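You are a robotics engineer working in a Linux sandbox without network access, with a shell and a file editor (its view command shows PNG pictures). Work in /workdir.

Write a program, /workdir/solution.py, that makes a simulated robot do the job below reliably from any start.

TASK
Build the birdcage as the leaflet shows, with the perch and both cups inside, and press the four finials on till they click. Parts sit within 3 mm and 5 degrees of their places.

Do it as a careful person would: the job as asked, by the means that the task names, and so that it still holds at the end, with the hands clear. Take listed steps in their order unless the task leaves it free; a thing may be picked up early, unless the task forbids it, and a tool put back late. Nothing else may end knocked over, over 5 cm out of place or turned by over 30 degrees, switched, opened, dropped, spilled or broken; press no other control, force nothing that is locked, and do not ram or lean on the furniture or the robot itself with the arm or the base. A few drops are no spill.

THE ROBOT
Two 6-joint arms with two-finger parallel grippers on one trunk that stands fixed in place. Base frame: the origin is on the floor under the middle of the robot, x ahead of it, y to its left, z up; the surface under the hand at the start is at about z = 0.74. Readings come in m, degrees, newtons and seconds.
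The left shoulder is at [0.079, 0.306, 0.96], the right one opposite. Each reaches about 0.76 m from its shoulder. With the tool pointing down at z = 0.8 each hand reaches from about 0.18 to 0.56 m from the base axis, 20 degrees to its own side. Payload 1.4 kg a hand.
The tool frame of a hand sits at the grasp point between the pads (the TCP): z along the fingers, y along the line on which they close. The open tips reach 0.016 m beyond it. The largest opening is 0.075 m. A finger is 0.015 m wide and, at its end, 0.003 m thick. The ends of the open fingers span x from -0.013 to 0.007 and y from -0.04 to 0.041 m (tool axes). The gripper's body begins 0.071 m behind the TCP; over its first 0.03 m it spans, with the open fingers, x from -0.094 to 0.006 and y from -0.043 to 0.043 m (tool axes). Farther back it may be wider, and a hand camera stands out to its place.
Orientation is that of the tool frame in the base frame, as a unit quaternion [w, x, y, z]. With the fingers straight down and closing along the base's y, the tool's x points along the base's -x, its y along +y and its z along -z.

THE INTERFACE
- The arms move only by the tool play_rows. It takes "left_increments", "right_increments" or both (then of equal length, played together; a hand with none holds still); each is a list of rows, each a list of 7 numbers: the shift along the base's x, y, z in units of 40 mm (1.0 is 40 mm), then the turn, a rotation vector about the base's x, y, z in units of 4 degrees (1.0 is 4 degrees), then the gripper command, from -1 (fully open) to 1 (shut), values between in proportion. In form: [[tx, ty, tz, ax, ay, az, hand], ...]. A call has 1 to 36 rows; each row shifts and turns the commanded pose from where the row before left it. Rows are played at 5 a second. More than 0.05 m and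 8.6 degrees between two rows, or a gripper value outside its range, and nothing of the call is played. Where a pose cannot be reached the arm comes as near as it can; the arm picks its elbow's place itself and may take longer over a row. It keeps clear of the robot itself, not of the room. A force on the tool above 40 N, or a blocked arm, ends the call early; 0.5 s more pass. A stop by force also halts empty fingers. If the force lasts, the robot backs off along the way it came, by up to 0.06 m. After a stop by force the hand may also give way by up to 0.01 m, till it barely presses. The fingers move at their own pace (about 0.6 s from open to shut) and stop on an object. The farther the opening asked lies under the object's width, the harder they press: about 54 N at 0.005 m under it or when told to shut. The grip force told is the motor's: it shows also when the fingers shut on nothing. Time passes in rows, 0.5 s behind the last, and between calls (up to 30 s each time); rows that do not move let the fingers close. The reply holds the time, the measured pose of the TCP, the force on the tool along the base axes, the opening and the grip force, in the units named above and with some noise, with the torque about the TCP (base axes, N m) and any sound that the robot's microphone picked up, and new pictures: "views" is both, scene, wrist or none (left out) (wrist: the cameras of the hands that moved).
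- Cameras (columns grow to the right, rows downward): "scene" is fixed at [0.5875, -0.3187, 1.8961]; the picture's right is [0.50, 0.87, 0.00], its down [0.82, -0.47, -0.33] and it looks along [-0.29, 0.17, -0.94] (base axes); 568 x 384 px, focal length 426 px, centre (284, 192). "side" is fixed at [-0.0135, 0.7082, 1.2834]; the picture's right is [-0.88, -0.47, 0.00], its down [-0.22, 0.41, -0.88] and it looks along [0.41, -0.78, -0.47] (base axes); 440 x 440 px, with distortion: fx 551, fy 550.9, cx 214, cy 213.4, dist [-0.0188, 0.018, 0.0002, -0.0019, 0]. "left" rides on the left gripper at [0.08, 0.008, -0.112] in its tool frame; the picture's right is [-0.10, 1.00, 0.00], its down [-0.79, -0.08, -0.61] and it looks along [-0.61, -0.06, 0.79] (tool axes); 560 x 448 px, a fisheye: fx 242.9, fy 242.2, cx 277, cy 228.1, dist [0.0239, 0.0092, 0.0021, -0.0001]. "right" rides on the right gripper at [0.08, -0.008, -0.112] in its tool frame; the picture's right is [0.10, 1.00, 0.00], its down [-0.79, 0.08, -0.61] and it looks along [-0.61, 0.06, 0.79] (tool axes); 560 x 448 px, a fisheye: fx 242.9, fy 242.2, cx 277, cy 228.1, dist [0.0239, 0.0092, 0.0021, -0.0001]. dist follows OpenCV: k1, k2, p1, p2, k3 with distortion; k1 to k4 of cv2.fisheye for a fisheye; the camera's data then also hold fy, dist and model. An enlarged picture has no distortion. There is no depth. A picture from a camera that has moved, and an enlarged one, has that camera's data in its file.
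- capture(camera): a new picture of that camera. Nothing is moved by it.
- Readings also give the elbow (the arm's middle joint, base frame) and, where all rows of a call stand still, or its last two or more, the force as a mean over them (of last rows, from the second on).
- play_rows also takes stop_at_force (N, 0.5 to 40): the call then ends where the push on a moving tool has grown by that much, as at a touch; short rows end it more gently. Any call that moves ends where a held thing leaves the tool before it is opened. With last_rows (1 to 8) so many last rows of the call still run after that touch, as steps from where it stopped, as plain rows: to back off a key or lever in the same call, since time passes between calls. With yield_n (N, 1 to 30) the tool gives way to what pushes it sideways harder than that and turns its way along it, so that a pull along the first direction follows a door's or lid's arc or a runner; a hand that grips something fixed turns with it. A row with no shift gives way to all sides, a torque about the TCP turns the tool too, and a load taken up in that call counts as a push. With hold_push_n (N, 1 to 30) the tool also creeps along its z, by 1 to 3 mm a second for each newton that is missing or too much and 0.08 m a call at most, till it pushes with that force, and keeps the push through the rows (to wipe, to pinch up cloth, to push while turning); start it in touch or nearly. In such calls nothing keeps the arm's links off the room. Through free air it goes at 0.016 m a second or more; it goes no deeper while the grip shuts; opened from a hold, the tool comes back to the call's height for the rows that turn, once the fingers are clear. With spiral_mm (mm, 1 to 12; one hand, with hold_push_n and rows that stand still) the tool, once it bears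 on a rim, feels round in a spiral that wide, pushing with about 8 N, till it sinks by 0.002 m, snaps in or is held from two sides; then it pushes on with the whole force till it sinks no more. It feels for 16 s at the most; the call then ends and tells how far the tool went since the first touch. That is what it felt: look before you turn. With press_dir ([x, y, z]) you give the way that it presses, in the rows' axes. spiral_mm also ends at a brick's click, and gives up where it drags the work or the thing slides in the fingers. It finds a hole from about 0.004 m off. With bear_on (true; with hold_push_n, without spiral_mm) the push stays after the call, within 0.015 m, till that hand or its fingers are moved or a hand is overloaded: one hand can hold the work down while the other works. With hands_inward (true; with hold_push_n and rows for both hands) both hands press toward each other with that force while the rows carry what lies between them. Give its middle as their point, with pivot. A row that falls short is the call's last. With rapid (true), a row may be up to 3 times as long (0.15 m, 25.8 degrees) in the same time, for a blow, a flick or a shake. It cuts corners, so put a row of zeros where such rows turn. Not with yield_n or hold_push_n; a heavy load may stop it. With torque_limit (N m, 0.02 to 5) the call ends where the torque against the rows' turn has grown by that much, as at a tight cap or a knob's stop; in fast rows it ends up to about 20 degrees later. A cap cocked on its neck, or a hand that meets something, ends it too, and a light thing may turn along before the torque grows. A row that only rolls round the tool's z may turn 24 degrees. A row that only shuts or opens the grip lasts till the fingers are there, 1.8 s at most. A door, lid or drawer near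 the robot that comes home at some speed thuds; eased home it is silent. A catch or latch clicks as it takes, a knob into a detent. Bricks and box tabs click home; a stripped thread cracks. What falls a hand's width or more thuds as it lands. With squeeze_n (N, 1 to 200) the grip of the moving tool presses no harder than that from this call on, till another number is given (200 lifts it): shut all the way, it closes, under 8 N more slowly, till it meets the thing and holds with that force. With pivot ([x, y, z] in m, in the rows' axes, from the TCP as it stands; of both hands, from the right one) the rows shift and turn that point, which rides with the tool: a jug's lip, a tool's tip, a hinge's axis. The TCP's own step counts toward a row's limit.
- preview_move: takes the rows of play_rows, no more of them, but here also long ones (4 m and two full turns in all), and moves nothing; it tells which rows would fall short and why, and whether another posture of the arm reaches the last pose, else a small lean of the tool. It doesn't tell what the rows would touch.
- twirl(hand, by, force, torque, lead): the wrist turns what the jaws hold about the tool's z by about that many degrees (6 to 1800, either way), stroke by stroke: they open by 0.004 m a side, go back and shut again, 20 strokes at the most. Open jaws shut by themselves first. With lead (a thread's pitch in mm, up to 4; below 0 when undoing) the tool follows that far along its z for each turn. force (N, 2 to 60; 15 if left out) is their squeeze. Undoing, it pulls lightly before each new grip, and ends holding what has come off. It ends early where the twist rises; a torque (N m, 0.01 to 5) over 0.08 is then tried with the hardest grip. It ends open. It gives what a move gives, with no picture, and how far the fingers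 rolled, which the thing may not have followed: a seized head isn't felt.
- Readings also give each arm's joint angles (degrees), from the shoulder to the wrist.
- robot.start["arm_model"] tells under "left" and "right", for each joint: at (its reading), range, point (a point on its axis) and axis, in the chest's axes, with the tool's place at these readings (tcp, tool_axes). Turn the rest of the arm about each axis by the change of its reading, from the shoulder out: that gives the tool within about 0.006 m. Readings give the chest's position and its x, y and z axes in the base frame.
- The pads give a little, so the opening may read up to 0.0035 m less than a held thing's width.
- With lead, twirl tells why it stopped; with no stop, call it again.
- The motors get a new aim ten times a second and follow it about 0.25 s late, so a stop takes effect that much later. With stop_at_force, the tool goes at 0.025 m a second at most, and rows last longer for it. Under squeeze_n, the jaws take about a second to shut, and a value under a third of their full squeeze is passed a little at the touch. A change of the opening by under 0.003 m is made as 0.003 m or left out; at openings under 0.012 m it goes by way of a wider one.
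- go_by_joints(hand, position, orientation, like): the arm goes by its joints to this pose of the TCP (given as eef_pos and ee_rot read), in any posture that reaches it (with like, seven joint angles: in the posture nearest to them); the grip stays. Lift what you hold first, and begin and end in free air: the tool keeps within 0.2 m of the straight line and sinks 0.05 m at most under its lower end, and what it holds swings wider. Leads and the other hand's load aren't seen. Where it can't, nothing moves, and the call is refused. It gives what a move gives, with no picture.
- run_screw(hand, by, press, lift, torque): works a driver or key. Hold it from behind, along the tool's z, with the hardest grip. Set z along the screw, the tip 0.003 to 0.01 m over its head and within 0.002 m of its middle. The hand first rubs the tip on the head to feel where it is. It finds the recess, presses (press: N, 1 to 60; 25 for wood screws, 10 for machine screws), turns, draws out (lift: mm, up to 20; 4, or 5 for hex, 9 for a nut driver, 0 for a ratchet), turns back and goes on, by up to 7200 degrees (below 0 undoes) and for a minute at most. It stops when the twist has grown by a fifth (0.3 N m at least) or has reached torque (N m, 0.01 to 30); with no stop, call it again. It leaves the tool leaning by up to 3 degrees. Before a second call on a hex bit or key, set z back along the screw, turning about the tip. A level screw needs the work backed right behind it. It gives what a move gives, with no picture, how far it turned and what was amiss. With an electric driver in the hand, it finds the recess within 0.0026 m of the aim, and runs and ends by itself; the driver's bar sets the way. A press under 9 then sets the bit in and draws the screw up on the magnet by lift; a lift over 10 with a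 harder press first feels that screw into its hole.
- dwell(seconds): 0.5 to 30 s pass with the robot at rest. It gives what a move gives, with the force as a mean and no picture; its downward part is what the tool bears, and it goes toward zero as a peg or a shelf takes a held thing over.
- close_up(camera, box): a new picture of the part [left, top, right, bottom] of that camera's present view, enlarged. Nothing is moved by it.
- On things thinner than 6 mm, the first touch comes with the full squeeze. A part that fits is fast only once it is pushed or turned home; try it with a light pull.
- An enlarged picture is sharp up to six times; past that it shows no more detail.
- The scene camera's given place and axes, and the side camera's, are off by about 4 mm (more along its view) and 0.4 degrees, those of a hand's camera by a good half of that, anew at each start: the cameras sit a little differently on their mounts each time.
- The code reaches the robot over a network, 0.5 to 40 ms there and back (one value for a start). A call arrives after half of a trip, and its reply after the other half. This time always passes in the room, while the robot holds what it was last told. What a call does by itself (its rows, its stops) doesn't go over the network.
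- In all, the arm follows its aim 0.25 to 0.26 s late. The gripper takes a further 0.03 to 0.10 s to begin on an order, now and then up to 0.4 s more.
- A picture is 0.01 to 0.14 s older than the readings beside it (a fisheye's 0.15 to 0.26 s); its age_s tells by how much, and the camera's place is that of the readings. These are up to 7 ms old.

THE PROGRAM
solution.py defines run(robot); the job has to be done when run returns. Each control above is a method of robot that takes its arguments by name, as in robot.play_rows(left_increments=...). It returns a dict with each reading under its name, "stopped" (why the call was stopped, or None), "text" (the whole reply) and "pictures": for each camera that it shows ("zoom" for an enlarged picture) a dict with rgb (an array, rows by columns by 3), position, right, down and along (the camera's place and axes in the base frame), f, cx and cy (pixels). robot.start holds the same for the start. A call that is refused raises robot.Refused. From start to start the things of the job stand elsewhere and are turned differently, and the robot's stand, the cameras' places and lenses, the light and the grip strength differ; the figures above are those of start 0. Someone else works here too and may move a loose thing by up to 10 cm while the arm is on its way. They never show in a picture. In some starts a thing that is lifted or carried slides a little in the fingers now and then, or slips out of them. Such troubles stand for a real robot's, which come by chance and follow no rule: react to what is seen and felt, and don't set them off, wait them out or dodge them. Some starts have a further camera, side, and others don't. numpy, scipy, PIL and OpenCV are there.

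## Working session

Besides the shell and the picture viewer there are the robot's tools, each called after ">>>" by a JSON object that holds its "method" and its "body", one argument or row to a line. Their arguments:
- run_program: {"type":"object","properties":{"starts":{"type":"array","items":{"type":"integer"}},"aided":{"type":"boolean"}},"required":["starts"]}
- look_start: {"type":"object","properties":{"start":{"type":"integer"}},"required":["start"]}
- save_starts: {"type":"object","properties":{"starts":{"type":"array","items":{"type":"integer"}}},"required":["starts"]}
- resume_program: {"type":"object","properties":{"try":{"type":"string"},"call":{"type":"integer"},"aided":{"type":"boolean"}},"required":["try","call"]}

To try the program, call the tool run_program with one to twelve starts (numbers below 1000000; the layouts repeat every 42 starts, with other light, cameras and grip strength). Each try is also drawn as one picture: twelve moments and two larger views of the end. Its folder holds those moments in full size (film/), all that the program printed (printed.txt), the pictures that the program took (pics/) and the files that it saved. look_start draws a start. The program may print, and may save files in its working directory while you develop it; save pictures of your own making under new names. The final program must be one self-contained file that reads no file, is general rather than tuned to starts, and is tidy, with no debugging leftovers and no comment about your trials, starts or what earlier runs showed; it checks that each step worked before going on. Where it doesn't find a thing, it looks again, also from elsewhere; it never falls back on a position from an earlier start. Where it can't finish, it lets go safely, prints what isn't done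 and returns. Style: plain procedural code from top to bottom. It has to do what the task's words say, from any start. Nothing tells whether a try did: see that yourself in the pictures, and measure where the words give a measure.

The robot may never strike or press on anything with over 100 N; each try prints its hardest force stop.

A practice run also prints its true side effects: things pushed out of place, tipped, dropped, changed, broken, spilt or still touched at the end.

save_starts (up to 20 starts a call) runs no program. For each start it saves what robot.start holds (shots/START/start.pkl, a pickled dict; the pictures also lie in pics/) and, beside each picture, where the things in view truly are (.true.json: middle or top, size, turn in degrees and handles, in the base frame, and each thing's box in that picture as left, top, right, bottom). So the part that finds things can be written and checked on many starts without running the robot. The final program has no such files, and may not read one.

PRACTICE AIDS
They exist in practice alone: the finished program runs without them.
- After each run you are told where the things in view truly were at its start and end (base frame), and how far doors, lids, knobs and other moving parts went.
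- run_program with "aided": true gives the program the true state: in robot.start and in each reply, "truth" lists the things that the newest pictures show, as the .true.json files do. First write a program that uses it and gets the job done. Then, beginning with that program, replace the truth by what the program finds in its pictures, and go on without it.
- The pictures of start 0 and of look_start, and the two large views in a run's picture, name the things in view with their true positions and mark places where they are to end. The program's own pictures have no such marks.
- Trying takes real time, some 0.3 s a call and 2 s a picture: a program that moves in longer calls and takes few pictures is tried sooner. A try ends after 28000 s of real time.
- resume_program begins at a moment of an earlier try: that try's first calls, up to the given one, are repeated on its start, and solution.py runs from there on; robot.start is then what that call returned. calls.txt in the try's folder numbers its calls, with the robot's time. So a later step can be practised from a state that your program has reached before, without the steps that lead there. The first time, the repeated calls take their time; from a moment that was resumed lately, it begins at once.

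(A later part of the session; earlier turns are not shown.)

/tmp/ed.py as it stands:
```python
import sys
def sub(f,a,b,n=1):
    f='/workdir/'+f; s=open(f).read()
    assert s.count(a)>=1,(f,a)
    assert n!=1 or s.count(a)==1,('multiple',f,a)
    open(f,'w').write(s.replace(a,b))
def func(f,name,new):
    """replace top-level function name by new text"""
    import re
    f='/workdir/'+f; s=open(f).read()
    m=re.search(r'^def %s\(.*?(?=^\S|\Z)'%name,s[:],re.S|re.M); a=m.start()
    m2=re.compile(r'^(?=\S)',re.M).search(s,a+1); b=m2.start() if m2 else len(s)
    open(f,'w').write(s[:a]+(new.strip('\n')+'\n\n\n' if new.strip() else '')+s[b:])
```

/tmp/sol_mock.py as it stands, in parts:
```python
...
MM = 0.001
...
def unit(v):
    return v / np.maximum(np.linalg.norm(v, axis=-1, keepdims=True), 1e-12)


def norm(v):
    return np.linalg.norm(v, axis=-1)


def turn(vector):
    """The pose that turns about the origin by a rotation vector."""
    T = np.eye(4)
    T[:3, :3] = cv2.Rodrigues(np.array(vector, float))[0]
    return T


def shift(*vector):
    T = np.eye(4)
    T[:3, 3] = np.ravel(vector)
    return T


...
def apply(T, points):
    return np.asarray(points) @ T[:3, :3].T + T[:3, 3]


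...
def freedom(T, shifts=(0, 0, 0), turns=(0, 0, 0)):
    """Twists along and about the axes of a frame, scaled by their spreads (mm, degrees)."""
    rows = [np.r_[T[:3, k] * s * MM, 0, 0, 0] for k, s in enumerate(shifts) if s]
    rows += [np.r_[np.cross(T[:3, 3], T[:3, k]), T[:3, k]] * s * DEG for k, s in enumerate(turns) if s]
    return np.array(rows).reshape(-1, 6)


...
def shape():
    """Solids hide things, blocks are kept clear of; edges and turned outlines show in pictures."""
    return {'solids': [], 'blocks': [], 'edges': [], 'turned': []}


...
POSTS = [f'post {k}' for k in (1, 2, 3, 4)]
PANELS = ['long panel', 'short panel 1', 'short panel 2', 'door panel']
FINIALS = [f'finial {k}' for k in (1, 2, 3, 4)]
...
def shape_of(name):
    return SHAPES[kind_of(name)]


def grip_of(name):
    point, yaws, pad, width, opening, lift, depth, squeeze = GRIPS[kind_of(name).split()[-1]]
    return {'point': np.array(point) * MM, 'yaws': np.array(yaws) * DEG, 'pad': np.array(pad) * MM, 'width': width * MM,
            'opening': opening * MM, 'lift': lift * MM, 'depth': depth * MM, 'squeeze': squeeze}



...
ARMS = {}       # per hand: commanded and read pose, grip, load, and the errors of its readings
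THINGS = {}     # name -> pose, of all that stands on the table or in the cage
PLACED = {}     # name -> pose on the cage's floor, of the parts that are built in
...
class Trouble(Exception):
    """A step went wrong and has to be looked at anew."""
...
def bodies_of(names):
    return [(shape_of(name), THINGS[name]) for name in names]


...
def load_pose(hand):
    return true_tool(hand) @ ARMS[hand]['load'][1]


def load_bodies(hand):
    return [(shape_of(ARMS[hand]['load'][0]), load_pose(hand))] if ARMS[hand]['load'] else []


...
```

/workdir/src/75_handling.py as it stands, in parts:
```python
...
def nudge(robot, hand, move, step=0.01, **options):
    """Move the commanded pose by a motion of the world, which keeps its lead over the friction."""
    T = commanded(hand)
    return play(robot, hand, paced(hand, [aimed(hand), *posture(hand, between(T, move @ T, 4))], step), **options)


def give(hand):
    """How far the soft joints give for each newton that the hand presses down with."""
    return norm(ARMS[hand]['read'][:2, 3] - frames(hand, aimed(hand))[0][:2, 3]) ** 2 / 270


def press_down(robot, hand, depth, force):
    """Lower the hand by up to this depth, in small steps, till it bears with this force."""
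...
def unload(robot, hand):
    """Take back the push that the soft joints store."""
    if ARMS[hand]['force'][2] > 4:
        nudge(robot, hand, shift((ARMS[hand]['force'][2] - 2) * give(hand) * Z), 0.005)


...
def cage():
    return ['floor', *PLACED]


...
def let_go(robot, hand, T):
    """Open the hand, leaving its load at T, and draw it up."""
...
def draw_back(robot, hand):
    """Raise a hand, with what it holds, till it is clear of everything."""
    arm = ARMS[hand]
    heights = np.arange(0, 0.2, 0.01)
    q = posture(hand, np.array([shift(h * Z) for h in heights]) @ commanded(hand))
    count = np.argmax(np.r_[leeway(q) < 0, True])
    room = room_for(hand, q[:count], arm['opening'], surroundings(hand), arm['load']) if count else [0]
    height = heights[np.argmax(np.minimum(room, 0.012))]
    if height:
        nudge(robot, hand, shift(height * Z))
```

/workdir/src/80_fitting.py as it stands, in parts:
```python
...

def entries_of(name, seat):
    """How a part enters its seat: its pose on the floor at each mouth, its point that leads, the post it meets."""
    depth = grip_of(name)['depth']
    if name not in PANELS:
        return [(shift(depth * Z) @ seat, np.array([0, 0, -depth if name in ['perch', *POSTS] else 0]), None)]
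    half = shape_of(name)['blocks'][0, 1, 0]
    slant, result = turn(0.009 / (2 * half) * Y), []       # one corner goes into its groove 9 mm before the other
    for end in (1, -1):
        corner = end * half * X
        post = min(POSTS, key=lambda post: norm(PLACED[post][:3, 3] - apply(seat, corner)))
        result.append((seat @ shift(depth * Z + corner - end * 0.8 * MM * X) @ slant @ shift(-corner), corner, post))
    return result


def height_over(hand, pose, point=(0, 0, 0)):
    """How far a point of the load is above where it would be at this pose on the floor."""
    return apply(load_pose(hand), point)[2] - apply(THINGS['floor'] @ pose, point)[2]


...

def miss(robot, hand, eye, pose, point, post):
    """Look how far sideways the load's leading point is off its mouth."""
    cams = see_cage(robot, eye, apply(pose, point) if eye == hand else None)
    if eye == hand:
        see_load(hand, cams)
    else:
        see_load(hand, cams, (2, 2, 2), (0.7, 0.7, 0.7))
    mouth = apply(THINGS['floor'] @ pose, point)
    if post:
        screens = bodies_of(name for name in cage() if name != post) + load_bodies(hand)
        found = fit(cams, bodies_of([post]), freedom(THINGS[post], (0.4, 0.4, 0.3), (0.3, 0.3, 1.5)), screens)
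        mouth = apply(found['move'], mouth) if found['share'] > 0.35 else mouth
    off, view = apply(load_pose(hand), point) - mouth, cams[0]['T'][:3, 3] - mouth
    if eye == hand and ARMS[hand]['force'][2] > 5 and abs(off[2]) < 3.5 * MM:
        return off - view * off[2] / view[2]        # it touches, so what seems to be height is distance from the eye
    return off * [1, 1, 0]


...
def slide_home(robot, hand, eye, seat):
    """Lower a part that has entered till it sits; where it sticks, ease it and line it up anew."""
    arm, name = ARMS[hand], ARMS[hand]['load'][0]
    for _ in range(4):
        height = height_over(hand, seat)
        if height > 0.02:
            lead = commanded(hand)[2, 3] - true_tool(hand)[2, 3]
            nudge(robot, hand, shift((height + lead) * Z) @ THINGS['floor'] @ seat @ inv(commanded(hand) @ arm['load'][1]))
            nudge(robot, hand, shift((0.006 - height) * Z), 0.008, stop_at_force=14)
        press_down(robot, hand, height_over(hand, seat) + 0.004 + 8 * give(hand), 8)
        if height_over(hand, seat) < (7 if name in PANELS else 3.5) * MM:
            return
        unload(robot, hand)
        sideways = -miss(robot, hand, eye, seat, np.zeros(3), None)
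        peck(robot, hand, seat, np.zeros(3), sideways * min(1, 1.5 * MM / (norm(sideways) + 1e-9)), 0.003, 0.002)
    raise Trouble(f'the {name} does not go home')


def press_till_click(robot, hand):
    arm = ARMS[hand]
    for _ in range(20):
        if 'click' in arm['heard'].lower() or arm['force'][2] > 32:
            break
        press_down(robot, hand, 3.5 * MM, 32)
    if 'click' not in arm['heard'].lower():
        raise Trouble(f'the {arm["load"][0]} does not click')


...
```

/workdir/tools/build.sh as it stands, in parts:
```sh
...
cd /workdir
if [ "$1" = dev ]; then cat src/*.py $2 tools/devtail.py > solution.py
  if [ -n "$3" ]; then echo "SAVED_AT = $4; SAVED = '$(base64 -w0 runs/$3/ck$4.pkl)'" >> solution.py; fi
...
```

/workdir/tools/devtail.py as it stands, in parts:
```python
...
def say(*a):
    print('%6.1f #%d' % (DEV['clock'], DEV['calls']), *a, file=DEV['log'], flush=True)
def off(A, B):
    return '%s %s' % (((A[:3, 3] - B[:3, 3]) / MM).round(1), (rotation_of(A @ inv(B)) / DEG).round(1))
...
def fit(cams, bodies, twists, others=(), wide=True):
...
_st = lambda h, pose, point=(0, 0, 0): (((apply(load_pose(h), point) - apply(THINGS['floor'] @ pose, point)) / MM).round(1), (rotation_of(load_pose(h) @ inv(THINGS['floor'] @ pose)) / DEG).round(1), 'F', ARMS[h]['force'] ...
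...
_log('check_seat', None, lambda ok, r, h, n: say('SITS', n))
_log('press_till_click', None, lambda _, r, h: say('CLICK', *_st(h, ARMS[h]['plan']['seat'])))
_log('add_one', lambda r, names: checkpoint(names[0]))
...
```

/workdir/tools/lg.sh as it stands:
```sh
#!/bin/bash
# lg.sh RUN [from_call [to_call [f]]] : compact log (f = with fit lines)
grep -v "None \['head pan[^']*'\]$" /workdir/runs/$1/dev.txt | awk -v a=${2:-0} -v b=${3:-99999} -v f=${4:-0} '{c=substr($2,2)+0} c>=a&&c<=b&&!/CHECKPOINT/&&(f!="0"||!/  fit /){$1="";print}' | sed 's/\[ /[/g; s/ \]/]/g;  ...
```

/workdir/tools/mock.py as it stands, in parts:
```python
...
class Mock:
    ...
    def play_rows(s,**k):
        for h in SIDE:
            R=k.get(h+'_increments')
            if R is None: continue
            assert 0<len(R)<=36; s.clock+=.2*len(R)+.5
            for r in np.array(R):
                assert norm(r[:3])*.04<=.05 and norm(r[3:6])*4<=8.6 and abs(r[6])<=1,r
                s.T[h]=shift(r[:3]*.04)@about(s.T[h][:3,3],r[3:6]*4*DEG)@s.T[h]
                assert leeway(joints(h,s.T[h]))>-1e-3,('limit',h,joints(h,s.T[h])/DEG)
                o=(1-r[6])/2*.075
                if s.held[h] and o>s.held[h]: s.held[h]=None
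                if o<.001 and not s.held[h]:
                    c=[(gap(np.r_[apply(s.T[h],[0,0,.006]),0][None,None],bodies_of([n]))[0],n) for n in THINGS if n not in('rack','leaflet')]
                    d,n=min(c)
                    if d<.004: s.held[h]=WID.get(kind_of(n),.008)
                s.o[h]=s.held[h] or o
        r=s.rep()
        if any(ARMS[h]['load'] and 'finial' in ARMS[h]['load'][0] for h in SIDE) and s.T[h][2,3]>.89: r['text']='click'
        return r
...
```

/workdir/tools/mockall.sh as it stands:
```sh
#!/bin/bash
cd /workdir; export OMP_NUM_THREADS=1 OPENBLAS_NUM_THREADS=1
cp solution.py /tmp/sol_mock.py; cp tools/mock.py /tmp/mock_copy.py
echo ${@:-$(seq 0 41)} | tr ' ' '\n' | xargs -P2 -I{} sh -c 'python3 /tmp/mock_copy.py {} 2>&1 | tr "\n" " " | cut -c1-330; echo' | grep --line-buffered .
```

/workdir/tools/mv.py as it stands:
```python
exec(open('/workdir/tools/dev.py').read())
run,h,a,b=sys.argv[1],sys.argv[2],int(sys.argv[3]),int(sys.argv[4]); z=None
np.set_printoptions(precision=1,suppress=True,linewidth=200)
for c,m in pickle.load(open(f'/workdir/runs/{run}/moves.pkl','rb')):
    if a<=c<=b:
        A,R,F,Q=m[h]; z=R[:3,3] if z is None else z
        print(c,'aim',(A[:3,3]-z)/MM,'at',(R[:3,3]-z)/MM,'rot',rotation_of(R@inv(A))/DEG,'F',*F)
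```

```bash
cd /workdir; W=190 tools/lg.sh 015_start7 | head -70
```

```text
#1030 TAKE roof right 3.91 [-22 48 77 31 2 -1]>[49 15 92 50 -1 9] to [322 15 894]/175
#1040 held .025 [-.7 -1.5 -2.7]
#1046 miss [-.4 -2.06 0] [-.4 -2.1 4.3] [-.3 .5 -.1] F [-1.4 -2.9 -2.7]
#1049 IN [0 .2 -5.5] [-.1 .4 .1] F [.4 -1.1 -.9]
#1055 LETGO roof [2 .9 -2.1] [.5 -.1 -.1] [-.5 -.4 10.9]
#1059 SITS roof
#1059 TAKE finial 1 right 4.00 [5 55 74 42 1 7]>[55 8 108 54 2 1] to [227 -43 902]/55
#1063 REST finial 1 ('[2.1 1.5 0] [0 0 .6]', 'stands')
#1072 held .0164 [-.3 0 -.9]
#1077 miss [.56 -.95 0] [.6 -.9 7.3] [-.6 .6 -.1] F [-1.1 -.7 .1]
#1081 IN [-1.4 .5 -7.1] [0 -0 .1] F [.1 .2 .3]
#1087 !! play_rows None ['heard: snap']
#1095 TROUBLE the finial 1 does not click
#1096 !! play_rows None ['heard: pop']
#1100 miss [1.36 .73 0] [1.4 .7 6.9] [-.4 .5 -.2] F [-2.5 -2.6 -2.1]
#1103 miss [3.62 4.27 0] [2.3 1.9 3.3] [1.9 -1 -.4] F [1.4 .9 12.8]
#1106 miss [-.39 -1.07 0] [-.4 -1.1 4.7] [.2 -.3 .1] F [1.4 2 7.5]
#1109 miss [.26 -1.17 0] [.3 -1.2 4.1] [1 -.8 0] F [-.7 -.6 9.4]
#1112 SLID finial 1 [-.6 -.4 1.3] [-3.1 2.4 -0]
#1112 miss [.4 -.42 0] [.4 -.4 3.9] [-1.3 1.1 -.1] F [2.1 1.9 11]
#1115 miss [-2.42 .99 0] [-2.4 1 3.7] [.7 -1.1 -.4] F [1.1 1.9 9.2]
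#1118 miss [-.65 2.56 0] [-2.2 0 3.1] [.9 -1 -0] F [.1 .4 8.8]
#1121 miss [-.55 1.32 0] [-1.9 -.9 2.6] [1.1 -1 .1] F [1.3 1.8 11]
#1125 miss [-.82 -.84 0] [-1.6 -2.2 1.6] [1.3 -1.1 .4] F [.5 .6 14]
#1128 miss [-.84 -1.92 0] [-1.3 -2.7 .8] [1.5 -.8 .4] F [1.2 3.6 10.4]
#1132 miss [-1.58 -1.49 0] [-1.4 -1.1 -.4] [1.5 -.6 -.2] F [1 2.2 11.6]
#1135 miss [-1.44 -2.57 0] [-.6 -1.1 -1.7] [1.1 -.6 0] F [1 1.5 13.3]
#1138 miss [-1.65 -2.14 0] [-1.1 -1.1 -1.1] [.8 -.4 .1] F [1.3 2.6 8]
#1141 miss [-1.32 -2.02 -0] [-.7 -1 -1.2] [.1 -0 .2] F [-.9 -.6 7.4]
#1144 miss [-1.58 -2.44 0] [-.2 0 -2.9] [.4 -.2 .1] F [.9 1.2 12.1]
#1147 miss [-1.59 -2.33 -0] [-.3 -.1 -2.6] [.1 -0 .3] F [1 1.5 9]
#1150 miss [-1.26 -2.11 0] [.2 .4 -3] [.3 .4 0] F [.9 2 8.9]
#1150 TROUBLE the finial 1 does not go in
#1156 miss [.58 -4.14 0] [.6 -4.1 7.2] [.1 .3 -0] F [-.4 -.6 .4]
#1159 miss [-.22 -5.38 0] [-.5 -5.9 .6] [-1 0 .3] F [1.3 -.3 8.5]
#1163 IN [2.1 2.7 -6.8] [-.2 -.4 .2] F [-.3 -.7 .6]
#1178 TROUBLE the finial 1 does not click
#1181 SLID finial 1 [-.6 -.6 2.7] [-4.4 2.8 -0]
#1184 miss [2.5 -.71 0] [2.5 -.7 10.6] [-1.8 1.1 0] F [1.6 2.2 .9]
#1189 miss [2.75 3.68 0] [1.7 1.8 1.9] [.6 -.7 .4] F [.4 .4 8.6]
#1193 IN [-3.7 -5.5 -6.7] [-.4 .2 -0] F [-.5 -.6 1.9]
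#1204 TROUBLE the finial 1 does not click
#1207 SLID finial 1 [-2.1 -.2 .4] [.3 5.4 0]
#1209 LETGO finial 1 [-.4 -1 2.1] [0 .3 0] [-2.1 .1 6.5]
#1214 REST finial 1 ('[-4 -1.9 0] [0 0 .5]', 'stands')
#1214 TAKE finial 1 right 3.99 [5 51 83 33 1 6]>[55 4 113 49 3 1] to [228 -40 902]/55
#1217 REST finial 1 ('[-.3 -1.5 0] [0 0 -.3]', 'stands')
#1225 held .0164 [4 -.7 -2.1]
#1230 miss [1.56 -1.59 0] [1.6 -1.6 6.4] [-.4 .4 -.2] F [.1 .1 1.3]
#1234 IN [-1.4 1.1 -6.7] [-0 -.1 -0] F [.6 -.5 1.6]
#1241 !! play_rows None ['heard: snap']
#1248 TROUBLE the finial 1 does not click
#1253 miss [1.01 .81 0] [1 .8 6.4] [.3 -.2 -.4] F [1.4 2 -.3]
#1256 SLID finial 1 [-1.5 -1.7 1] [-4.4 2.9 -.1]
#1256 miss [.46 1.05 0] [-.4 -.5 1.8] [-3.5 1.9 -.2] F [1.5 2 9.9]
#1259 miss [-2.17 -3.35 0] [-2.4 -3.7 .3] [.2 .1 -0] F [.7 1.2 9.4]
#1262 miss [-2.17 -3.62 0] [-1.4 -2.2 -1.3] [-.4 .1 .3] F [.3 .4 8.9]
#1265 miss [-2.1 -3.41 0] [-1 -1.6 -1.8] [-.2 .2 .3] F [-.9 .1 9.6]
#1268 miss [-2.44 -4.1 0] [-.5 -.8 -3.2] [-.3 .2 .4] F [-.3 .6 11.5]
#1271 miss [-.19 .02 -0] [-.2 0 -4.2] [-.8 .6 .2] F [-.5 .1 11.5]
#1274 miss [.21 .67 -0] [.2 .7 -5] [-.7 .6 0] F [1.1 1 8.4]
#1275 IN [.2 .4 -5.6] [-.5 .5 -0] F [-.3 .9 7.2]
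#1292 TROUBLE the finial 1 does not click
#1293 !! play_rows None ['heard: pop']
#1298 miss [1.57 -1.9 0] [1.6 -1.9 9] [0 .9 .4] F [1.1 .8 1.2]
#1303 IN [-.4 -.7 -5.9] [.1 .1 -.2] F [-.6 -.8 5.6]
#1311 !! play_rows None ['heard: snap']
#1318 TROUBLE the finial 1 does not click
#1318 TROUBLE the finial 1 does not click
#1320 !! play_rows stopped in row 14 (right hand): the force on the tool passed its limit at 56 N (the readings are from after the stop); the commanded pose is now the measured one ['heard:
```

View /workdir/runs/015_start7/film.png

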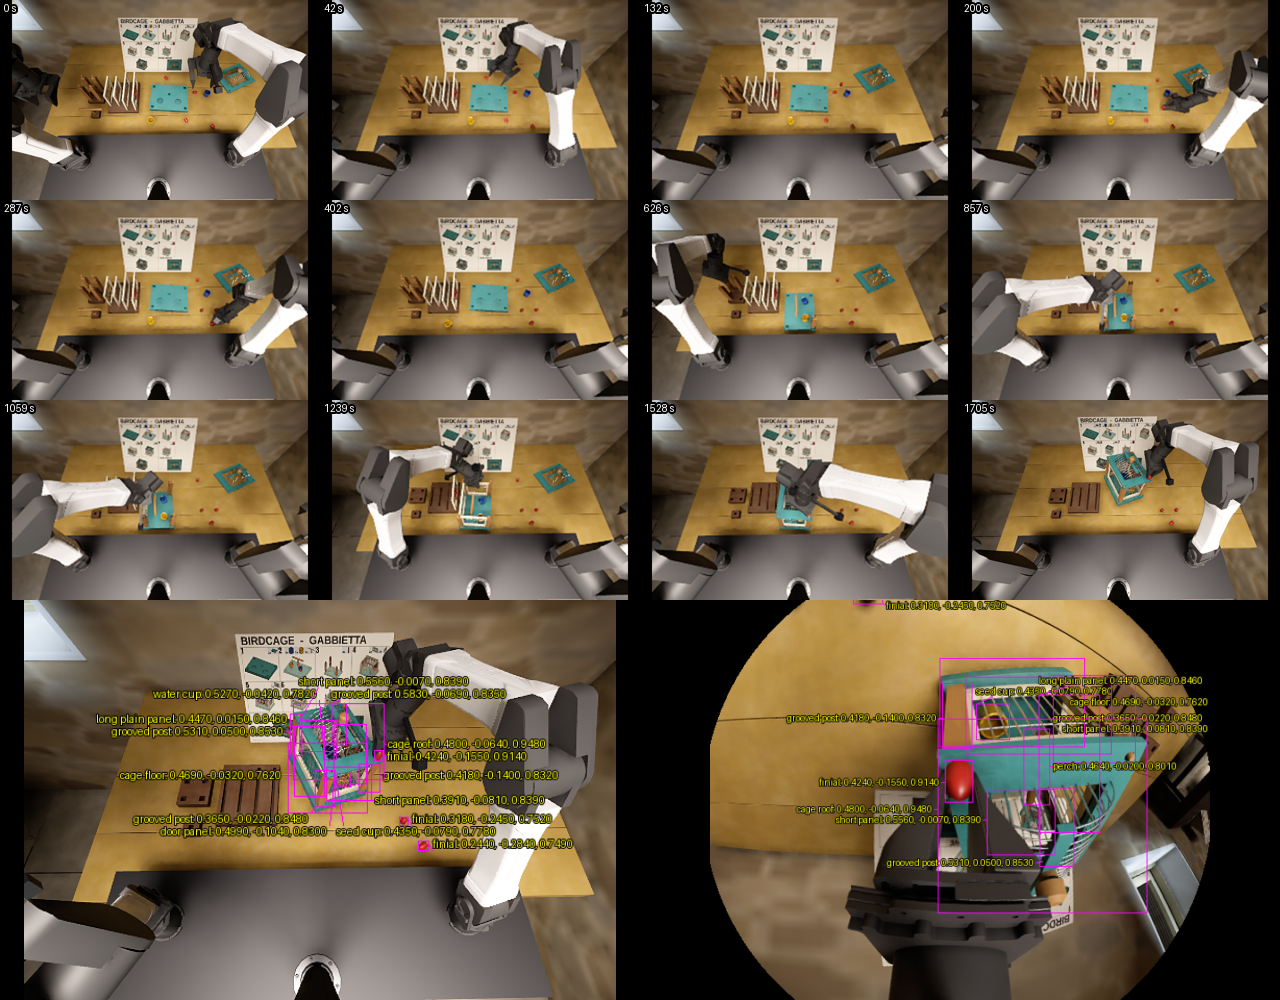

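```bash
cd /workdir; python3 tools/mv.py 015_start7 right 1080 1096; python3 tools/mv.py 015_start7 right 1234 1243;  python3 tools/mv.py 015_start7 right 1163 1178; W=150 tools/lg.sh 015_start7 1040 1077 f
```

```text
1080 aim [ 0.1  0.2 -0.7] at [0. 0. 0.] rot [ 0.  0. -0.] F 0.3 -0.2 0.8
1081 aim [ 0.1  0.3 -2.8] at [-0.3  0.4 -3.1] rot [ 0.  -0.   0.1] F 0.1 0.2 0.3
1082 aim [ 0.1  0.3 -4.6] at [ 0.3  0.3 -5.9] rot [ 0.  0. -0.] F 0.6 1.6 0.1
1083 aim [ 0.1  0.3 -6.3] at [ 0.3  0.3 -6.7] rot [ 0.  0. -0.] F 0.2 -0.4 1.8
1084 aim [ 0.1  0.3 -8.1] at [ 0.5  0.  -7.8] rot [ 0.2 -0.  -0.1] F 0.5 2.3 5.1
1085 aim [ 0.1  0.4 -9.9] at [ 0.5  0.3 -8.2] rot [ 0.2 -0.  -0.1] F -0.8 0.1 7.9
1086 aim [  0.1   0.4 -11.6] at [ 0.6  0.7 -8.6] rot [ 0.2 -0.  -0. ] F 0.2 0.9 11.6
1087 aim [  0.1   0.4 -13.4] at [ 0.6  0.2 -9.9] rot [ 0.3 -0.1 -0. ] F 0.9 1.9 15.2
1088 aim [  0.1   0.5 -15.1] at [ -0.4   0.5 -10.4] rot [ 0.4 -0.2  0.1] F 1.5 -0.7 18.9
1089 aim [  0.1   0.5 -16.9] at [ -0.2   0.4 -10.7] rot [ 0.5 -0.3  0. ] F -0.5 -0.9 22.6
1090 aim [  0.1   0.5 -18.6] at [ -0.6   0.2 -11.6] rot [ 0.2 -0.2  0.1] F -0.5 -1.3 24.7
1091 aim [  0.1   0.5 -20.4] at [ -0.7  -0.5 -12.9] rot [ 0.  0. -0.] F -1.2 -0.5 25.8
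1092 aim [  0.1   0.6 -22.2] at [ -0.9  -1.1 -15. ] rot [ 0.  0. -0.] F -1.0 -0.8 26.7
1093 aim [  0.1   0.6 -23.9] at [ -0.9  -1.3 -15.5] rot [ 0.2 -0.1 -0. ] F -0.4 -1.0 28.9
1094 aim [  0.1   0.6 -25.7] at [ -0.5  -1.1 -15.9] rot [ 0.5 -0.1 -0. ] F -0.7 -1.5 31.4
1095 aim [  0.    0.6 -27.4] at [ -0.9  -0.5 -16. ] rot [ 0.4 -0.2  0. ] F 0.1 -0.8 34.0
1096 aim [ 0.2 -0.1 22.7] at [ 1.5  0.8 20.3] rot [ 0.   0.3 -0. ] F -1.4 -0.2 -0.7
1234 aim [ 0.4 -0.8 -0.4] at [0. 0. 0.] rot [-0.  -0.1 -0. ] F 0.6 -0.5 1.6
1235 aim [ 0.4 -0.8 -2.2] at [ 0.5 -0.2 -2.8] rot [ 0.1 -0.  -0. ] F 0.5 2.0 1.6
1236 aim [ 0.4 -0.8 -3.9] at [ 0.8 -0.6 -4. ] rot [ 0.1 -0.1 -0.2] F -0.1 0.4 1.8
1237 aim [ 0.4 -0.7 -5.7] at [ 1.2 -0.7 -5.7] rot [ 0.1 -0.1 -0.2] F 1.2 1.0 1.1
1238 aim [ 0.4 -0.7 -7.4] at [ 0.7 -0.1 -6.4] rot [ 0.3 -0.2 -0. ] F 1.0 0.6 6.5
1239 aim [ 0.4 -0.7 -9.2] at [ 1.2 -0.1 -6.7] rot [ 0.4 -0.3 -0.1] F 0.8 0.3 8.0
1240 aim [  0.4  -0.7 -10.9] at [ 1.5  0.4 -7.1] rot [ 0.6 -0.4 -0.1] F -1.0 -1.0 10.3
1241 aim [  0.4  -0.6 -12.7] at [ 1.3  0.4 -8.1] rot [ 0.5 -0.3 -0.1] F -1.7 -2.5 14.0
1242 aim [  0.4  -0.6 -14.5] at [ 0.5  0.6 -8.6] rot [ 0.6 -0.5  0. ] F -0.6 -1.4 20.5
1243 aim [  0.4  -0.6 -16.2] at [ 1.7  0.9 -9.3] rot [ 0.8 -0.7 -0.1] F -1.6 -1.4 23.0
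1163 aim [-0.2  3.2 -1.5] at [0. 0. 0.] rot [-0.2 -0.4  0.2] F -0.3 -0.7 0.6
1164 aim [-0.2  3.3 -3.2] at [-0.3  0.8 -1.1] rot [-0.2 -0.4  0.3] F 0.8 2.1 7.3
1165 aim [-0.2  3.3 -5. ] at [-0.2  0.6 -1.6] rot [ 0.  -0.5  0.2] F -1.0 -3.0 8.5
1166 aim [-0.2  3.3 -6.7] at [-0.4  0.7 -1.9] rot [ 0.1 -0.6  0.3] F 0.6 0.4 16.3
1167 aim [-0.2  3.3 -8.5] at [ 0.5  0.2 -2. ] rot [ 0.1 -0.6  0.2] F 0.4 0.5 17.8
1168 aim [ -0.2   3.4 -10.2] at [ 0.2  1.7 -3.3] rot [ 0.4 -0.9  0.3] F 0.2 0.1 19.3
1169 aim [ -0.2   3.4 -12. ] at [ 1.7  2.8 -6.2] rot [ 0.9 -1.1  0.2] F -0.1 -0.3 16.2
1170 aim [ -0.2   3.4 -13.8] at [ 2.3  4.1 -7.8] rot [ 1.  -1.3  0.2] F -1.1 -1.5 15.2
1171 aim [ -0.2   3.4 -15.5] at [ 2.5  4.1 -8.4] rot [ 1.2 -1.5  0.4] F -0.9 0.0 19.7
1172 aim [ -0.3   3.5 -17.3] at [ 2.6  4.1 -8.7] rot [ 1.1 -1.4  0.4] F -2.0 -1.5 21.8
1173 aim [ -0.3   3.5 -19. ] at [  3.    3.6 -10.5] rot [ 1.  -1.5  0.4] F -2.4 -0.9 23.1
1174 aim [ -0.3   3.5 -20.8] at [  2.8   2.7 -12.2] rot [ 0.9 -1.4  0.4] F -3.0 -1.0 25.5
1175 aim [ -0.3   3.5 -22.5] at [  1.7   2.4 -13.8] rot [ 0.6 -1.2  0.5] F -2.5 -1.4 26.3
1176 aim [ -0.3   3.6 -24.3] at [  1.9   2.7 -14.3] rot [ 0.6 -1.2  0.5] F -4.1 -1.9 27.3
1177 aim [ -0.3   3.6 -26.1] at [  2.3   2.4 -14.9] rot [ 0.8 -1.3  0.6] F -3.6 -1.0 31.2
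1178 aim [ -0.3   3.6 -27.8] at [  2.1   2.8 -15.7] rot [ 0.9 -1.4  0.6] F -4.0 -1.6 35.7
#1040 held .025 [-.7 -1.5 -2.7]
#1043 fit 3 see_load<see_load ['roof'] x1 share .89 n 226 [-.5 .3 0] [.2 .1 .3]
#1044 fit 4 locate<see_cage ['floor'] x1 share .67 n 1699 [-.2 -2.1 1.6] [-.1 0 .1]
#1044 fit 5 see_load<see_load ['roof'] x1 share .88 n 336 [.7 -3.6 -1.3] [-.5 -.3 0]
#1046 fit 6 locate<see_cage ['floor'] x1 share .65 n 1544 [0 .1 -0] [0 0 .1]
#1046 fit 7 see_load<see_load ['roof'] x1 share .85 n 338 [.6 -.3 .1] [0 .1 -0]
#1046 miss [-.4 -2.06 0] [-.4 -2.1 4.3] [-.3 .5 -.1] F [-1.4 -2.9 -2.7]
#1049 IN [0 .2 -5.5] [-.1 .4 .1] F [.4 -1.1 -.9]
#1055 LETGO roof [2 .9 -2.1] [.5 -.1 -.1] [-.5 -.4 10.9]
#1059 fit 8 locate<see_cage ['floor'] x1 share .67 n 1538 [.3 .1 -.1] [0 .1 0]
#1059 fit 9 check_seat<g ['roof'] x1 share .77 n 356 [.4 -.4 -.6] [.1 .1 -.1]
#1059 SITS roof
#1059 TAKE finial 1 right 4.00 [5 55 74 42 1 7]>[55 8 108 54 2 1] to [227 -43 902]/55
#1063 fit 10 examine<see_rest ['finial'] x1 share .22 n 115 [10.4 3.1 -15.5] [0 0 2.1]
#1063 fit 11 examine<see_rest ['finial'] x1 share .15 n 106 [5.9 3.9 -5.6] [-0 0 9.4]
#1063 fit 12 examine<see_rest ['finial'] x1 share .17 n 91 [7.9 -3.5 -8.7] [-0 0 10.3]
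#1063 fit 13 examine<see_rest ['finial'] x1 share .25 n 95 [18 3.2 -24.9] [-0 -0 -1.7]
#1063 fit 14 examine<see_rest ['finial'] x1 share .18 n 96 [7.9 5.5 -4.8] [0 -0 -18.4]
#1063 fit 15 examine<see_rest ['finial'] x1 share .19 n 105 [4.7 -.7 -4.6] [-0 -0 .2]
#1063 fit 16 examine<see_rest ['finial'] x1 share .41 n 92 [3.3 1.6 -2.1] [0 0 .6]
#1063 REST finial 1 ('[2.1 1.5 0] [0 0 .6]', 'stands')
#1065 fit 17 locate<see ['finial'] x2 share .70 n 182 [1.2 0 -1.5] [-0 -0 0]
#1068 fit 18 locate<see ['finial'] x2 share .68 n 180 [.5 -.4 -.5] [0 -0 -0]
#1072 held .0164 [-.3 0 -.9]
#1074 fit 19 locate<see_cage ['floor'] x1 share .62 n 1346 [-2.9 2.1 -.1] [.1 .5 .1]
#1074 fit 20 see_load<see_load ['finial'] x1 share .84 n 37 [.4 .7 .3] [.1 -.1 0]
#1077 fit 21 locate<see_cage ['floor'] x2 share .57 n 1580 [-.2 -.3 .2] [-0 .1 -.1]
#1077 fit 22 see_load<see_load ['finial'] x2 share .76 n 68 [-.2 0 1.2] [-.3 .7 -0]
#1077 miss [.56 -.95 0] [.6 -.9 7.3] [-.6 .6 -.1] F [-1.1 -.7 .1]
```

```bash
cd /workdir; W=150 tools/lg.sh 015_start7 1096 1112 f | cut -c1-120; python3 - <<'E'
import cv2,numpy as np
a=cv2.imread('/workdir/runs/015_start7/f0022.jpg'); b=cv2.imread('/workdir/runs/015_start7/f0007.jpg')
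b=cv2.copyMakeBorder(b,0,560-b.shape[0],0,0,0)
cv2.imwrite('/tmp/a.png',np.hstack([a,b]))
E
```

```text
#1096 !! play_rows None ['heard: pop']
#1097 fit 23 locate<see_cage ['floor'] x1 share .46 n 1366 [.4 -.3 -.1] [-0 -0 -.1]
#1097 fit 24 see_load<see_load ['finial'] x1 share .81 n 38 [.1 .3 .7] [-.2 .1 -0]
#1100 fit 25 locate<see_cage ['floor'] x2 share .41 n 1566 [-1.3 -.5 -.3] [.1 .1 -0]
#1100 fit 26 locate<see_cage ['floor'] x2 share .41 n 1567 [-1.6 -.5 -.3] [-.1 .4 -.1]
#1100 fit 27 locate<see_cage ['floor'] x2 share .41 n 1566 [-1.6 -.5 -.3] [-.1 .4 -.1]
#1100 fit 28 see_load<see_load ['finial'] x2 share .63 n 70 [-.4 -0 1.2] [-.9 .6 -0]
#1100 miss [1.36 .73 0] [1.4 .7 6.9] [-.4 .5 -.2] F [-2.5 -2.6 -2.1]
#1103 fit 29 locate<see_cage ['floor'] x2 share .42 n 1634 [-.5 .4 -.5] [-.1 0 .2]
#1103 fit 30 locate<see_cage ['floor'] x2 share .42 n 1634 [-.5 .4 -.8] [-.1 0 .2]
#1103 fit 31 locate<see_cage ['floor'] x2 share .42 n 1633 [-.5 .4 -.8] [-.1 0 .2]
#1103 fit 32 see_load<see_load ['finial'] x2 share .59 n 71 [.3 .3 .7] [-.1 .4 0]
#1103 fit 33 see_load<see_load ['finial'] x2 share .68 n 74 [-.2 .3 2.7] [.5 2 .1]
#1103 fit 34 see_load<see_load ['finial'] x2 share .36 n 92 [1.7 3.5 5.5] [-3.9 3.1 .2]
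#1103 fit 35 see_load<see_load ['finial'] x2 share .41 n 66 [3 5.9 12.1] [-2.3 1.6 .4]
#1103 miss [3.62 4.27 0] [2.3 1.9 3.3] [1.9 -1 -.4] F [1.4 .9 12.8]
#1106 fit 36 locate<see_cage ['floor'] x2 share .40 n 1601 [.3 -.4 .1] [0 -0 -.1]
#1106 fit 37 locate<see_cage ['floor'] x2 share .41 n 1621 [.3 -.4 .2] [0 -.1 -.1]
#1106 fit 38 locate<see_cage ['floor'] x2 share .36 n 1631 [.6 -.5 .1] [-0 .3 .1]
#1106 fit 39 see_load<see_load ['finial'] x2 share .59 n 78 [-.5 -.3 1.4] [-.8 .8 -0]
#1106 fit 40 see_load<see_load ['finial'] x2 share .67 n 76 [-.8 -.6 3.9] [-.7 1.6 -0]
#1106 fit 41 see_load<see_load ['finial'] x2 share .71 n 96 [-.1 .6 9.4] [-6 4.9 -.1]
#1106 fit 42 see_load<see_load ['finial'] x2 share .46 n 76 [2.8 5.3 12.9] [-1.8 1 .2]
#1106 miss [-.39 -1.07 0] [-.4 -1.1 4.7] [.2 -.3 .1] F [1.4 2 7.5]
#1109 fit 43 locate<see_cage ['floor'] x2 share .40 n 1617 [-.5 -.1 .1] [-0 -0 .1]
#1109 fit 44 locate<see_cage ['floor'] x2 share .41 n 1634 [-.5 -.2 .3] [-.1 -0 0]
#1109 fit 45 locate<see_cage ['floor'] x2 share .40 n 1620 [-.5 -.1 .2] [-.1 0 .1]
#1109 fit 46 see_load<see_load ['finial'] x2 share .62 n 76 [-.3 -.4 1.5] [-1 .7 -0]
#1109 miss [.26 -1.17 0] [.3 -1.2 4.1] [1 -.8 0] F [-.7 -.6 9.4]
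#1112 fit 47 locate<see_cage ['floor'] x2 share .43 n 1639 [.2 -.2 0] [-0 -0 .1]
#1112 fit 48 locate<see_cage ['floor'] x2 share .42 n 1624 [.2 -.2 .2] [-0 0 .1]
#1112 fit 49 locate<see_cage ['floor'] x2 share .43 n 1646 [.2 -.2 .2] [-0 0 .1]
#1112 fit 50 see_load<see_load ['finial'] x2 share .57 n 74 [-.1 -.2 1.3] [-.7 .5 0]
#1112 fit 51 see_load<see_load ['finial'] x2 share .84 n 100 [-.6 -.4 3.3] [-3.1 2.4 -0]
#1112 fit 52 see_load<see_load ['finial'] x2 share .77 n 94 [-0 .6 9.2] [-6.3 5.1 -0]
#1112 fit 53 see_load<see_load ['finial'] x2 share .37 n 66 [3.2 6.1 12.1] [-1.4 .9 .4]
#1112 SLID finial 1 [-.6 -.4 1.3] [-3.1 2.4 -0]
#1112 miss [.4 -.42 0] [.4 -.4 3.9] [-1.3 1.1 -.1] F [2.1 1.9 11]
```

View /tmp/a.png

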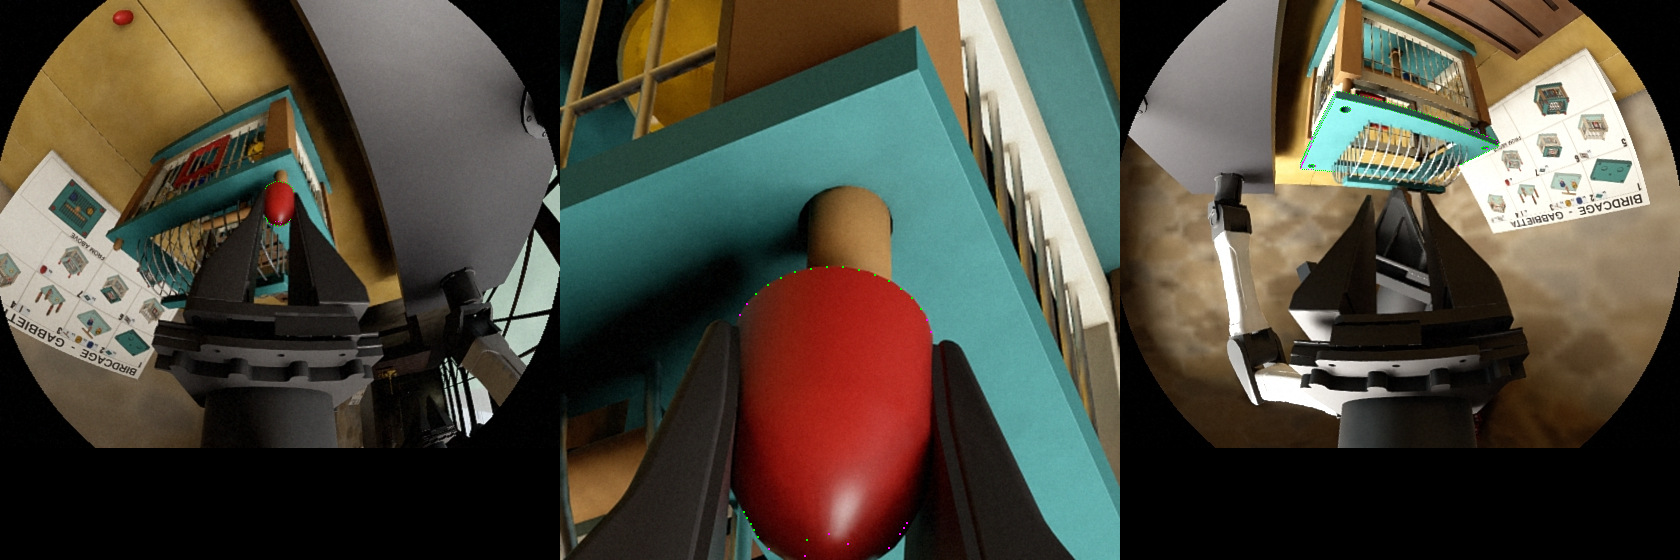

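```bash
cd /workdir; cat > /tmp/e1.py <<'E'
exec(open('/workdir/tools/ed.py').read())
func('src/80_fitting.py','entries_of','''
def nearest_post(point):
    return min(POSTS, key=lambda post: norm(PLACED[post][:3, 3] - point))


def entries_of(name, seat):
    """How a part enters its seat: its pose on the floor at each mouth, its point that leads, the parts it meets."""
    depth = grip_of(name)['depth']
    if name not in PANELS:
        lead = -depth * Z * (name in ['perch', *POSTS])
        return [(shift(depth * Z) @ seat, lead, [nearest_post(seat[:3, 3]), 'roof'] if name in FINIALS else [])]
    half = shape_of(name)['blocks'][0, 1, 0]
    slant = turn(0.009 / (2 * half) * Y)        # one corner goes into its groove 9 mm before the other
    return [(seat @ shift(depth * Z + corner - 0.8 * MM * unit(corner)) @ slant @ shift(-corner), corner,
             [nearest_post(apply(seat, corner))]) for corner in (half * X, -half * X)]
''')
sub('src/80_fitting.py',"def miss(robot, hand, eye, pose, point, post):","def miss(robot, hand, eye, pose, point, met):")
sub('src/80_fitting.py',"""    if post:
        screens = bodies_of(name for name in cage() if name != post) + load_bodies(hand)
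        found = fit(cams, bodies_of([post]), freedom(THINGS[post], (0.4, 0.4, 0.3), (0.3, 0.3, 1.5)), screens)
""","""    if met:
        screens = bodies_of(name for name in cage() if name not in met) + load_bodies(hand)
        found = fit(cams, bodies_of(met), freedom(THINGS[met[0]], (0.4, 0.4, 0.3), (0.3, 0.3, 1)), screens)
""")
sub('src/80_fitting.py',"abs(off[2]) < 3.5 * MM","abs(off[2]) < 5 * MM")
sub('src/80_fitting.py',"pose, point, post)","pose, point, met)",3)
sub('src/80_fitting.py',"np.zeros(3), None)","np.zeros(3), [])")
func('src/80_fitting.py','press_till_click','''
def press_till_click(robot, hand, seat):
    """Press a finial down till its catch is heard, and a little further."""
    arm = ARMS[hand]
    for _ in range(24):
        if any(sound in arm['heard'] for sound in ('snap', 'click')):
            return press_down(robot, hand, 5 * give(hand), 32)
        if arm['force'][2] > 32 or height_over(hand, seat) < -8 * MM:
            break
        press_down(robot, hand, 5 * give(hand), 32)
    raise Trouble(f'the {arm["load"][0]} does not click')
''')
sub('src/80_fitting.py',"press_till_click(robot, hand)\n","press_till_click(robot, hand, seat)\n")
sub('tools/devtail.py',"lambda _, r, h: say('CLICK', *_st(h, ARMS[h]['plan']['seat']))","lambda _, r, h, s: say('CLICK', *_st(h, s))")
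sub('src/75_handling.py',"""    if height:
        nudge(robot, hand, shift(height * Z))
""","""    if height and nudge(robot, hand, shift(height * Z), stop_at_force=20) and arm['load']:
        let_go(robot, hand, load_pose(hand))        # it is stuck fast
""")
sub('src/75_handling.py','"""Raise a hand, with what it holds, till it is clear of everything."""\n    arm = ARMS[hand]\n','"""Raise a hand, with what it holds, till it is clear of everything."""\n    arm = ARMS[hand]\n    unload(robot, hand)\n')
sub('tools/mock.py',"r['text']='click'","r['text']='snap'")
E
python3 /tmp/e1.py; tools/build.sh dev; tools/mockall.sh 7; tools/build.sh dev "" 014_start7 1030
```

```text
1969 solution.py
start 7: clock 721.2999999999975 calls 586 cpu 50 takes 23 [320.  -0. 740.]/0 
1970 solution.py
```

>>> {"method": "resume_program", "body": {
  "try": "014_start7",
  "call": 1030
}}

```text
start 7: the program ran to its end; ended at 1581 s after 213 calls; force stops 0; side effects: none; picture: runs/016_start7/film.png
truly, at the start (base frame, m): cage floor middle [0.396, -0.065, 0.752], turned -94.0 degrees; grooved post middle [0.387, 0.371, 0.829], turned -90.0 degrees; grooved post middle [0.443, 0.371, 0.829], turned -90.0 degrees; grooved post middle [0.387, 0.319, 0.829], turned -90.0 degrees; grooved post middle [0.443, 0.319, 0.829], turned -90.0 degrees; perch middle [0.3, 0.335, 0.787], turned -90.0 degrees; seed cup middle [0.258, 0.037, 0.756], turned 40.0 degrees; water cup middle [0.421, -0.288, 0.756], turned -167.0 degrees; short panel middle [0.405, 0.259, 0.81], turned 0.0 degrees; short panel middle [0.405, 0.213, 0.81], turned 0.0 degrees; long plain panel middle [0.405, 0.167, 0.81], turned 0.0 degrees; door panel middle [0.405, 0.121, 0.81],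 turned 0.0 degrees; cage roof middle [0.54, -0.484, 0.78], turned -66.0 degrees; finial middle [0.225, -0.289, 0.749], turned -140.0 degrees; finial middle [0.434, -0.223, 0.749], turned -85.0 degrees; finial middle [0.536, -0.055, 0.749], turned -148.0 degrees
truly, at the end (base frame, m): cage floor middle [0.32, 0.01, 0.752], turned -5.0 degrees; grooved post middle [0.415, 0.068, 0.831], turned 176.0 degrees; grooved post middle [0.405, -0.062, 0.831], turned 85.0 degrees; grooved post middle [0.225, -0.048, 0.831], turned -5.0 degrees; grooved post middle [0.235, 0.082, 0.831], turned -95.0 degrees; perch middle [0.321, 0.027, 0.789], turned 175.0 degrees; seed cup middle [0.268, -0.014, 0.772], turned 21.0 degrees; water cup middle [0.366, -0.024, 0.776], turned -174.0 degrees; short panel middle [0.41, 0.003, 0.828], turned -95.0 degrees; short panel middle [0.23, 0.017, 0.828], turned -95.0 degrees; long plain panel middle [0.326, 0.075, 0.828], turned -4.0 degrees; door panel middle [0.315, -0.055, 0.828], turned -5.0 degrees; cage roof middle [0.32, 0.01, 0.935], turned -5.0 degrees; finial middle [0.415, 0.068, 0.915], turned 71.0 degrees; finial middle [0.235, 0.082, 0.915], turned 10.0 degrees; finial middle [0.225, -0.048, 0.915], turned -18.0 degrees
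clock 1581.1 calls 1243 cpu 41
```

```bash
cd /workdir; W=150 tools/lg.sh 016_start7 | grep -v "held\|REST\|!!" | cut -c1-110 | head -70
```

```text
#1030 TAKE roof right 3.91 [-22 48 77 31 2 -1]>[49 15 92 50 -1 9] to [322 15 894]/175
#1044 miss [.2 -1.19 0] [.2 -1.2 5.1] [-.3 .4 0] F [-.3 .3 -.1]
#1047 IN [.1 -1.1 -6.1] [-.3 .5 .1] F [.6 2.1 -.6]
#1053 LETGO roof [1.4 .7 -1.4] [.3 -0 -.1] [.8 .2 8.7]
#1057 SITS roof
#1057 TAKE finial 1 right 4.00 [7 55 75 49 12 -81]>[55 8 108 55 3 1] to [227 -43 902]/-35
#1074 miss [1.97 -.87 0] ['post 1', 'roof'] [2 -.8 8.3] [-.1 .5 -0] F [.1 -.6 1.5]
#1078 IN [-1.6 -.4 -6.5] [.1 .1 0] F [1 .8 1.4]
#1085 CLICK [-.6 -.3 -1] [.2 -.2 0] F [-.9 -1.9 13.1]
#1085 LETGO finial 1 [-.6 -.3 -1] [.2 -.2 0] [-.9 -1.9 13.1]
#1089 SITS finial 1
#1089 TAKE finial 2 right 3.96 [11 16 145 -0 -1 12]>[63 26 85 54 15 -35] to [237 88 902]/-170
#1105 miss [.98 -1.06 0] ['post 3', 'roof'] [1 -1.1 6.1] [-.3 -0 -0] F [.5 1.4 .5]
#1109 IN [-.5 .6 -7.4] [.1 .1 .2] F [.8 1.7 1.3]
#1113 CLICK [-1.7 2.1 -2.8] [.7 .1 .2] F [1 -.3 13.5]
#1113 LETGO finial 2 [-1.7 2.1 -2.8] [.7 .1 .2] [1 -.3 13.5]
#1117 SITS finial 2
#1117 TAKE finial 3 right 3.96 [-4 16 144 5 -11 40]>[35 26 86 54 -10 39] to [407 -56 902]/175
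#1133 miss [.54 -1.53 0] ['post 4', 'roof'] [.5 -1.5 7.4] [-0 -0 -.1] F [0 -.1 .9]
#1136 IN [1.2 .1 -5.4] [-.1 -.2 -.3] F [.2 .4 .5]
#1144 CLICK [5.3 .4 -6.2] [.1 -2 .1] F [-3.8 -1.4 24.7]
#1144 LETGO finial 3 [5.3 .4 -6.2] [.1 -2 .1] [-3.8 -1.4 24.7]
#1148 SITS finial 3
#1148 TAKE finial 4 right 3.19 [-11 18 145 21 6 48]>[12 29 127 29 -1 -47] to [324 -272 749]/-120
#1166 LETGO finial 4 [.7 .8 -1.1] [-.1 -0 0] [-.2 .8 6]
#1171 TAKE finial 4 right 2.74 [-22 23 150 -3 51 -76]>[-18 46 109 49 22 39] to [320 -280 742]/120
#1174 TROUBLE the finial 4 does not lie as it seemed
#1174 TAKE finial 4 right 2.68 [18 41 113 43 -10 -39]>[25 24 146 6 -47 84] to [320 -280 743]/-60
#1177 TROUBLE the finial 4 does not lie as it seemed
#1177 TAKE finial 4 right 2.72 [-22 23 151 -4 51 -75]>[-18 46 109 49 22 39] to [320 -280 742]/120
#1180 TROUBLE the finial 4 does not lie as it seemed
#1180 TAKE finial 4 right 2.68 [18 40 113 43 -10 -39]>[25 24 146 6 -47 84] to [320 -280 743]/-60
#1183 TROUBLE the finial 4 does not lie as it seemed
#1183 TAKE finial 4 right 2.72 [-22 23 151 -4 51 -75]>[-18 46 109 49 22 39] to [320 -280 742]/120
#1201 LETGO finial 4 [-.2 1.2 1.5] [0 -.1 .2] [-1.8 -2.1 4.9]
#1206 TAKE finial 4 right 3.91 [9 18 143 11 -21 68]>[44 42 62 52 7 -9] to [417 74 902]/-125
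#1223 miss [-.72 -.26 0] ['post 2', 'roof'] [-.8 -.4 5.1] [-.3 .5 .1] F [5.9 4.5 1]
#1226 IN [1 1.4 -5.4] [.2 -0 .1] F [5.1 3.5 1.5]
#1238 CLICK [5.3 6.6 -5.2] [2.3 -1.6 -0] F [-3.1 -2.2 21.2]
#1238 LETGO finial 4 [5.3 6.6 -5.2] [2.3 -1.6 -0] [-3.1 -2.2 21.2]
#1242 SITS finial 4
#1243 cpu 40.926188273
```

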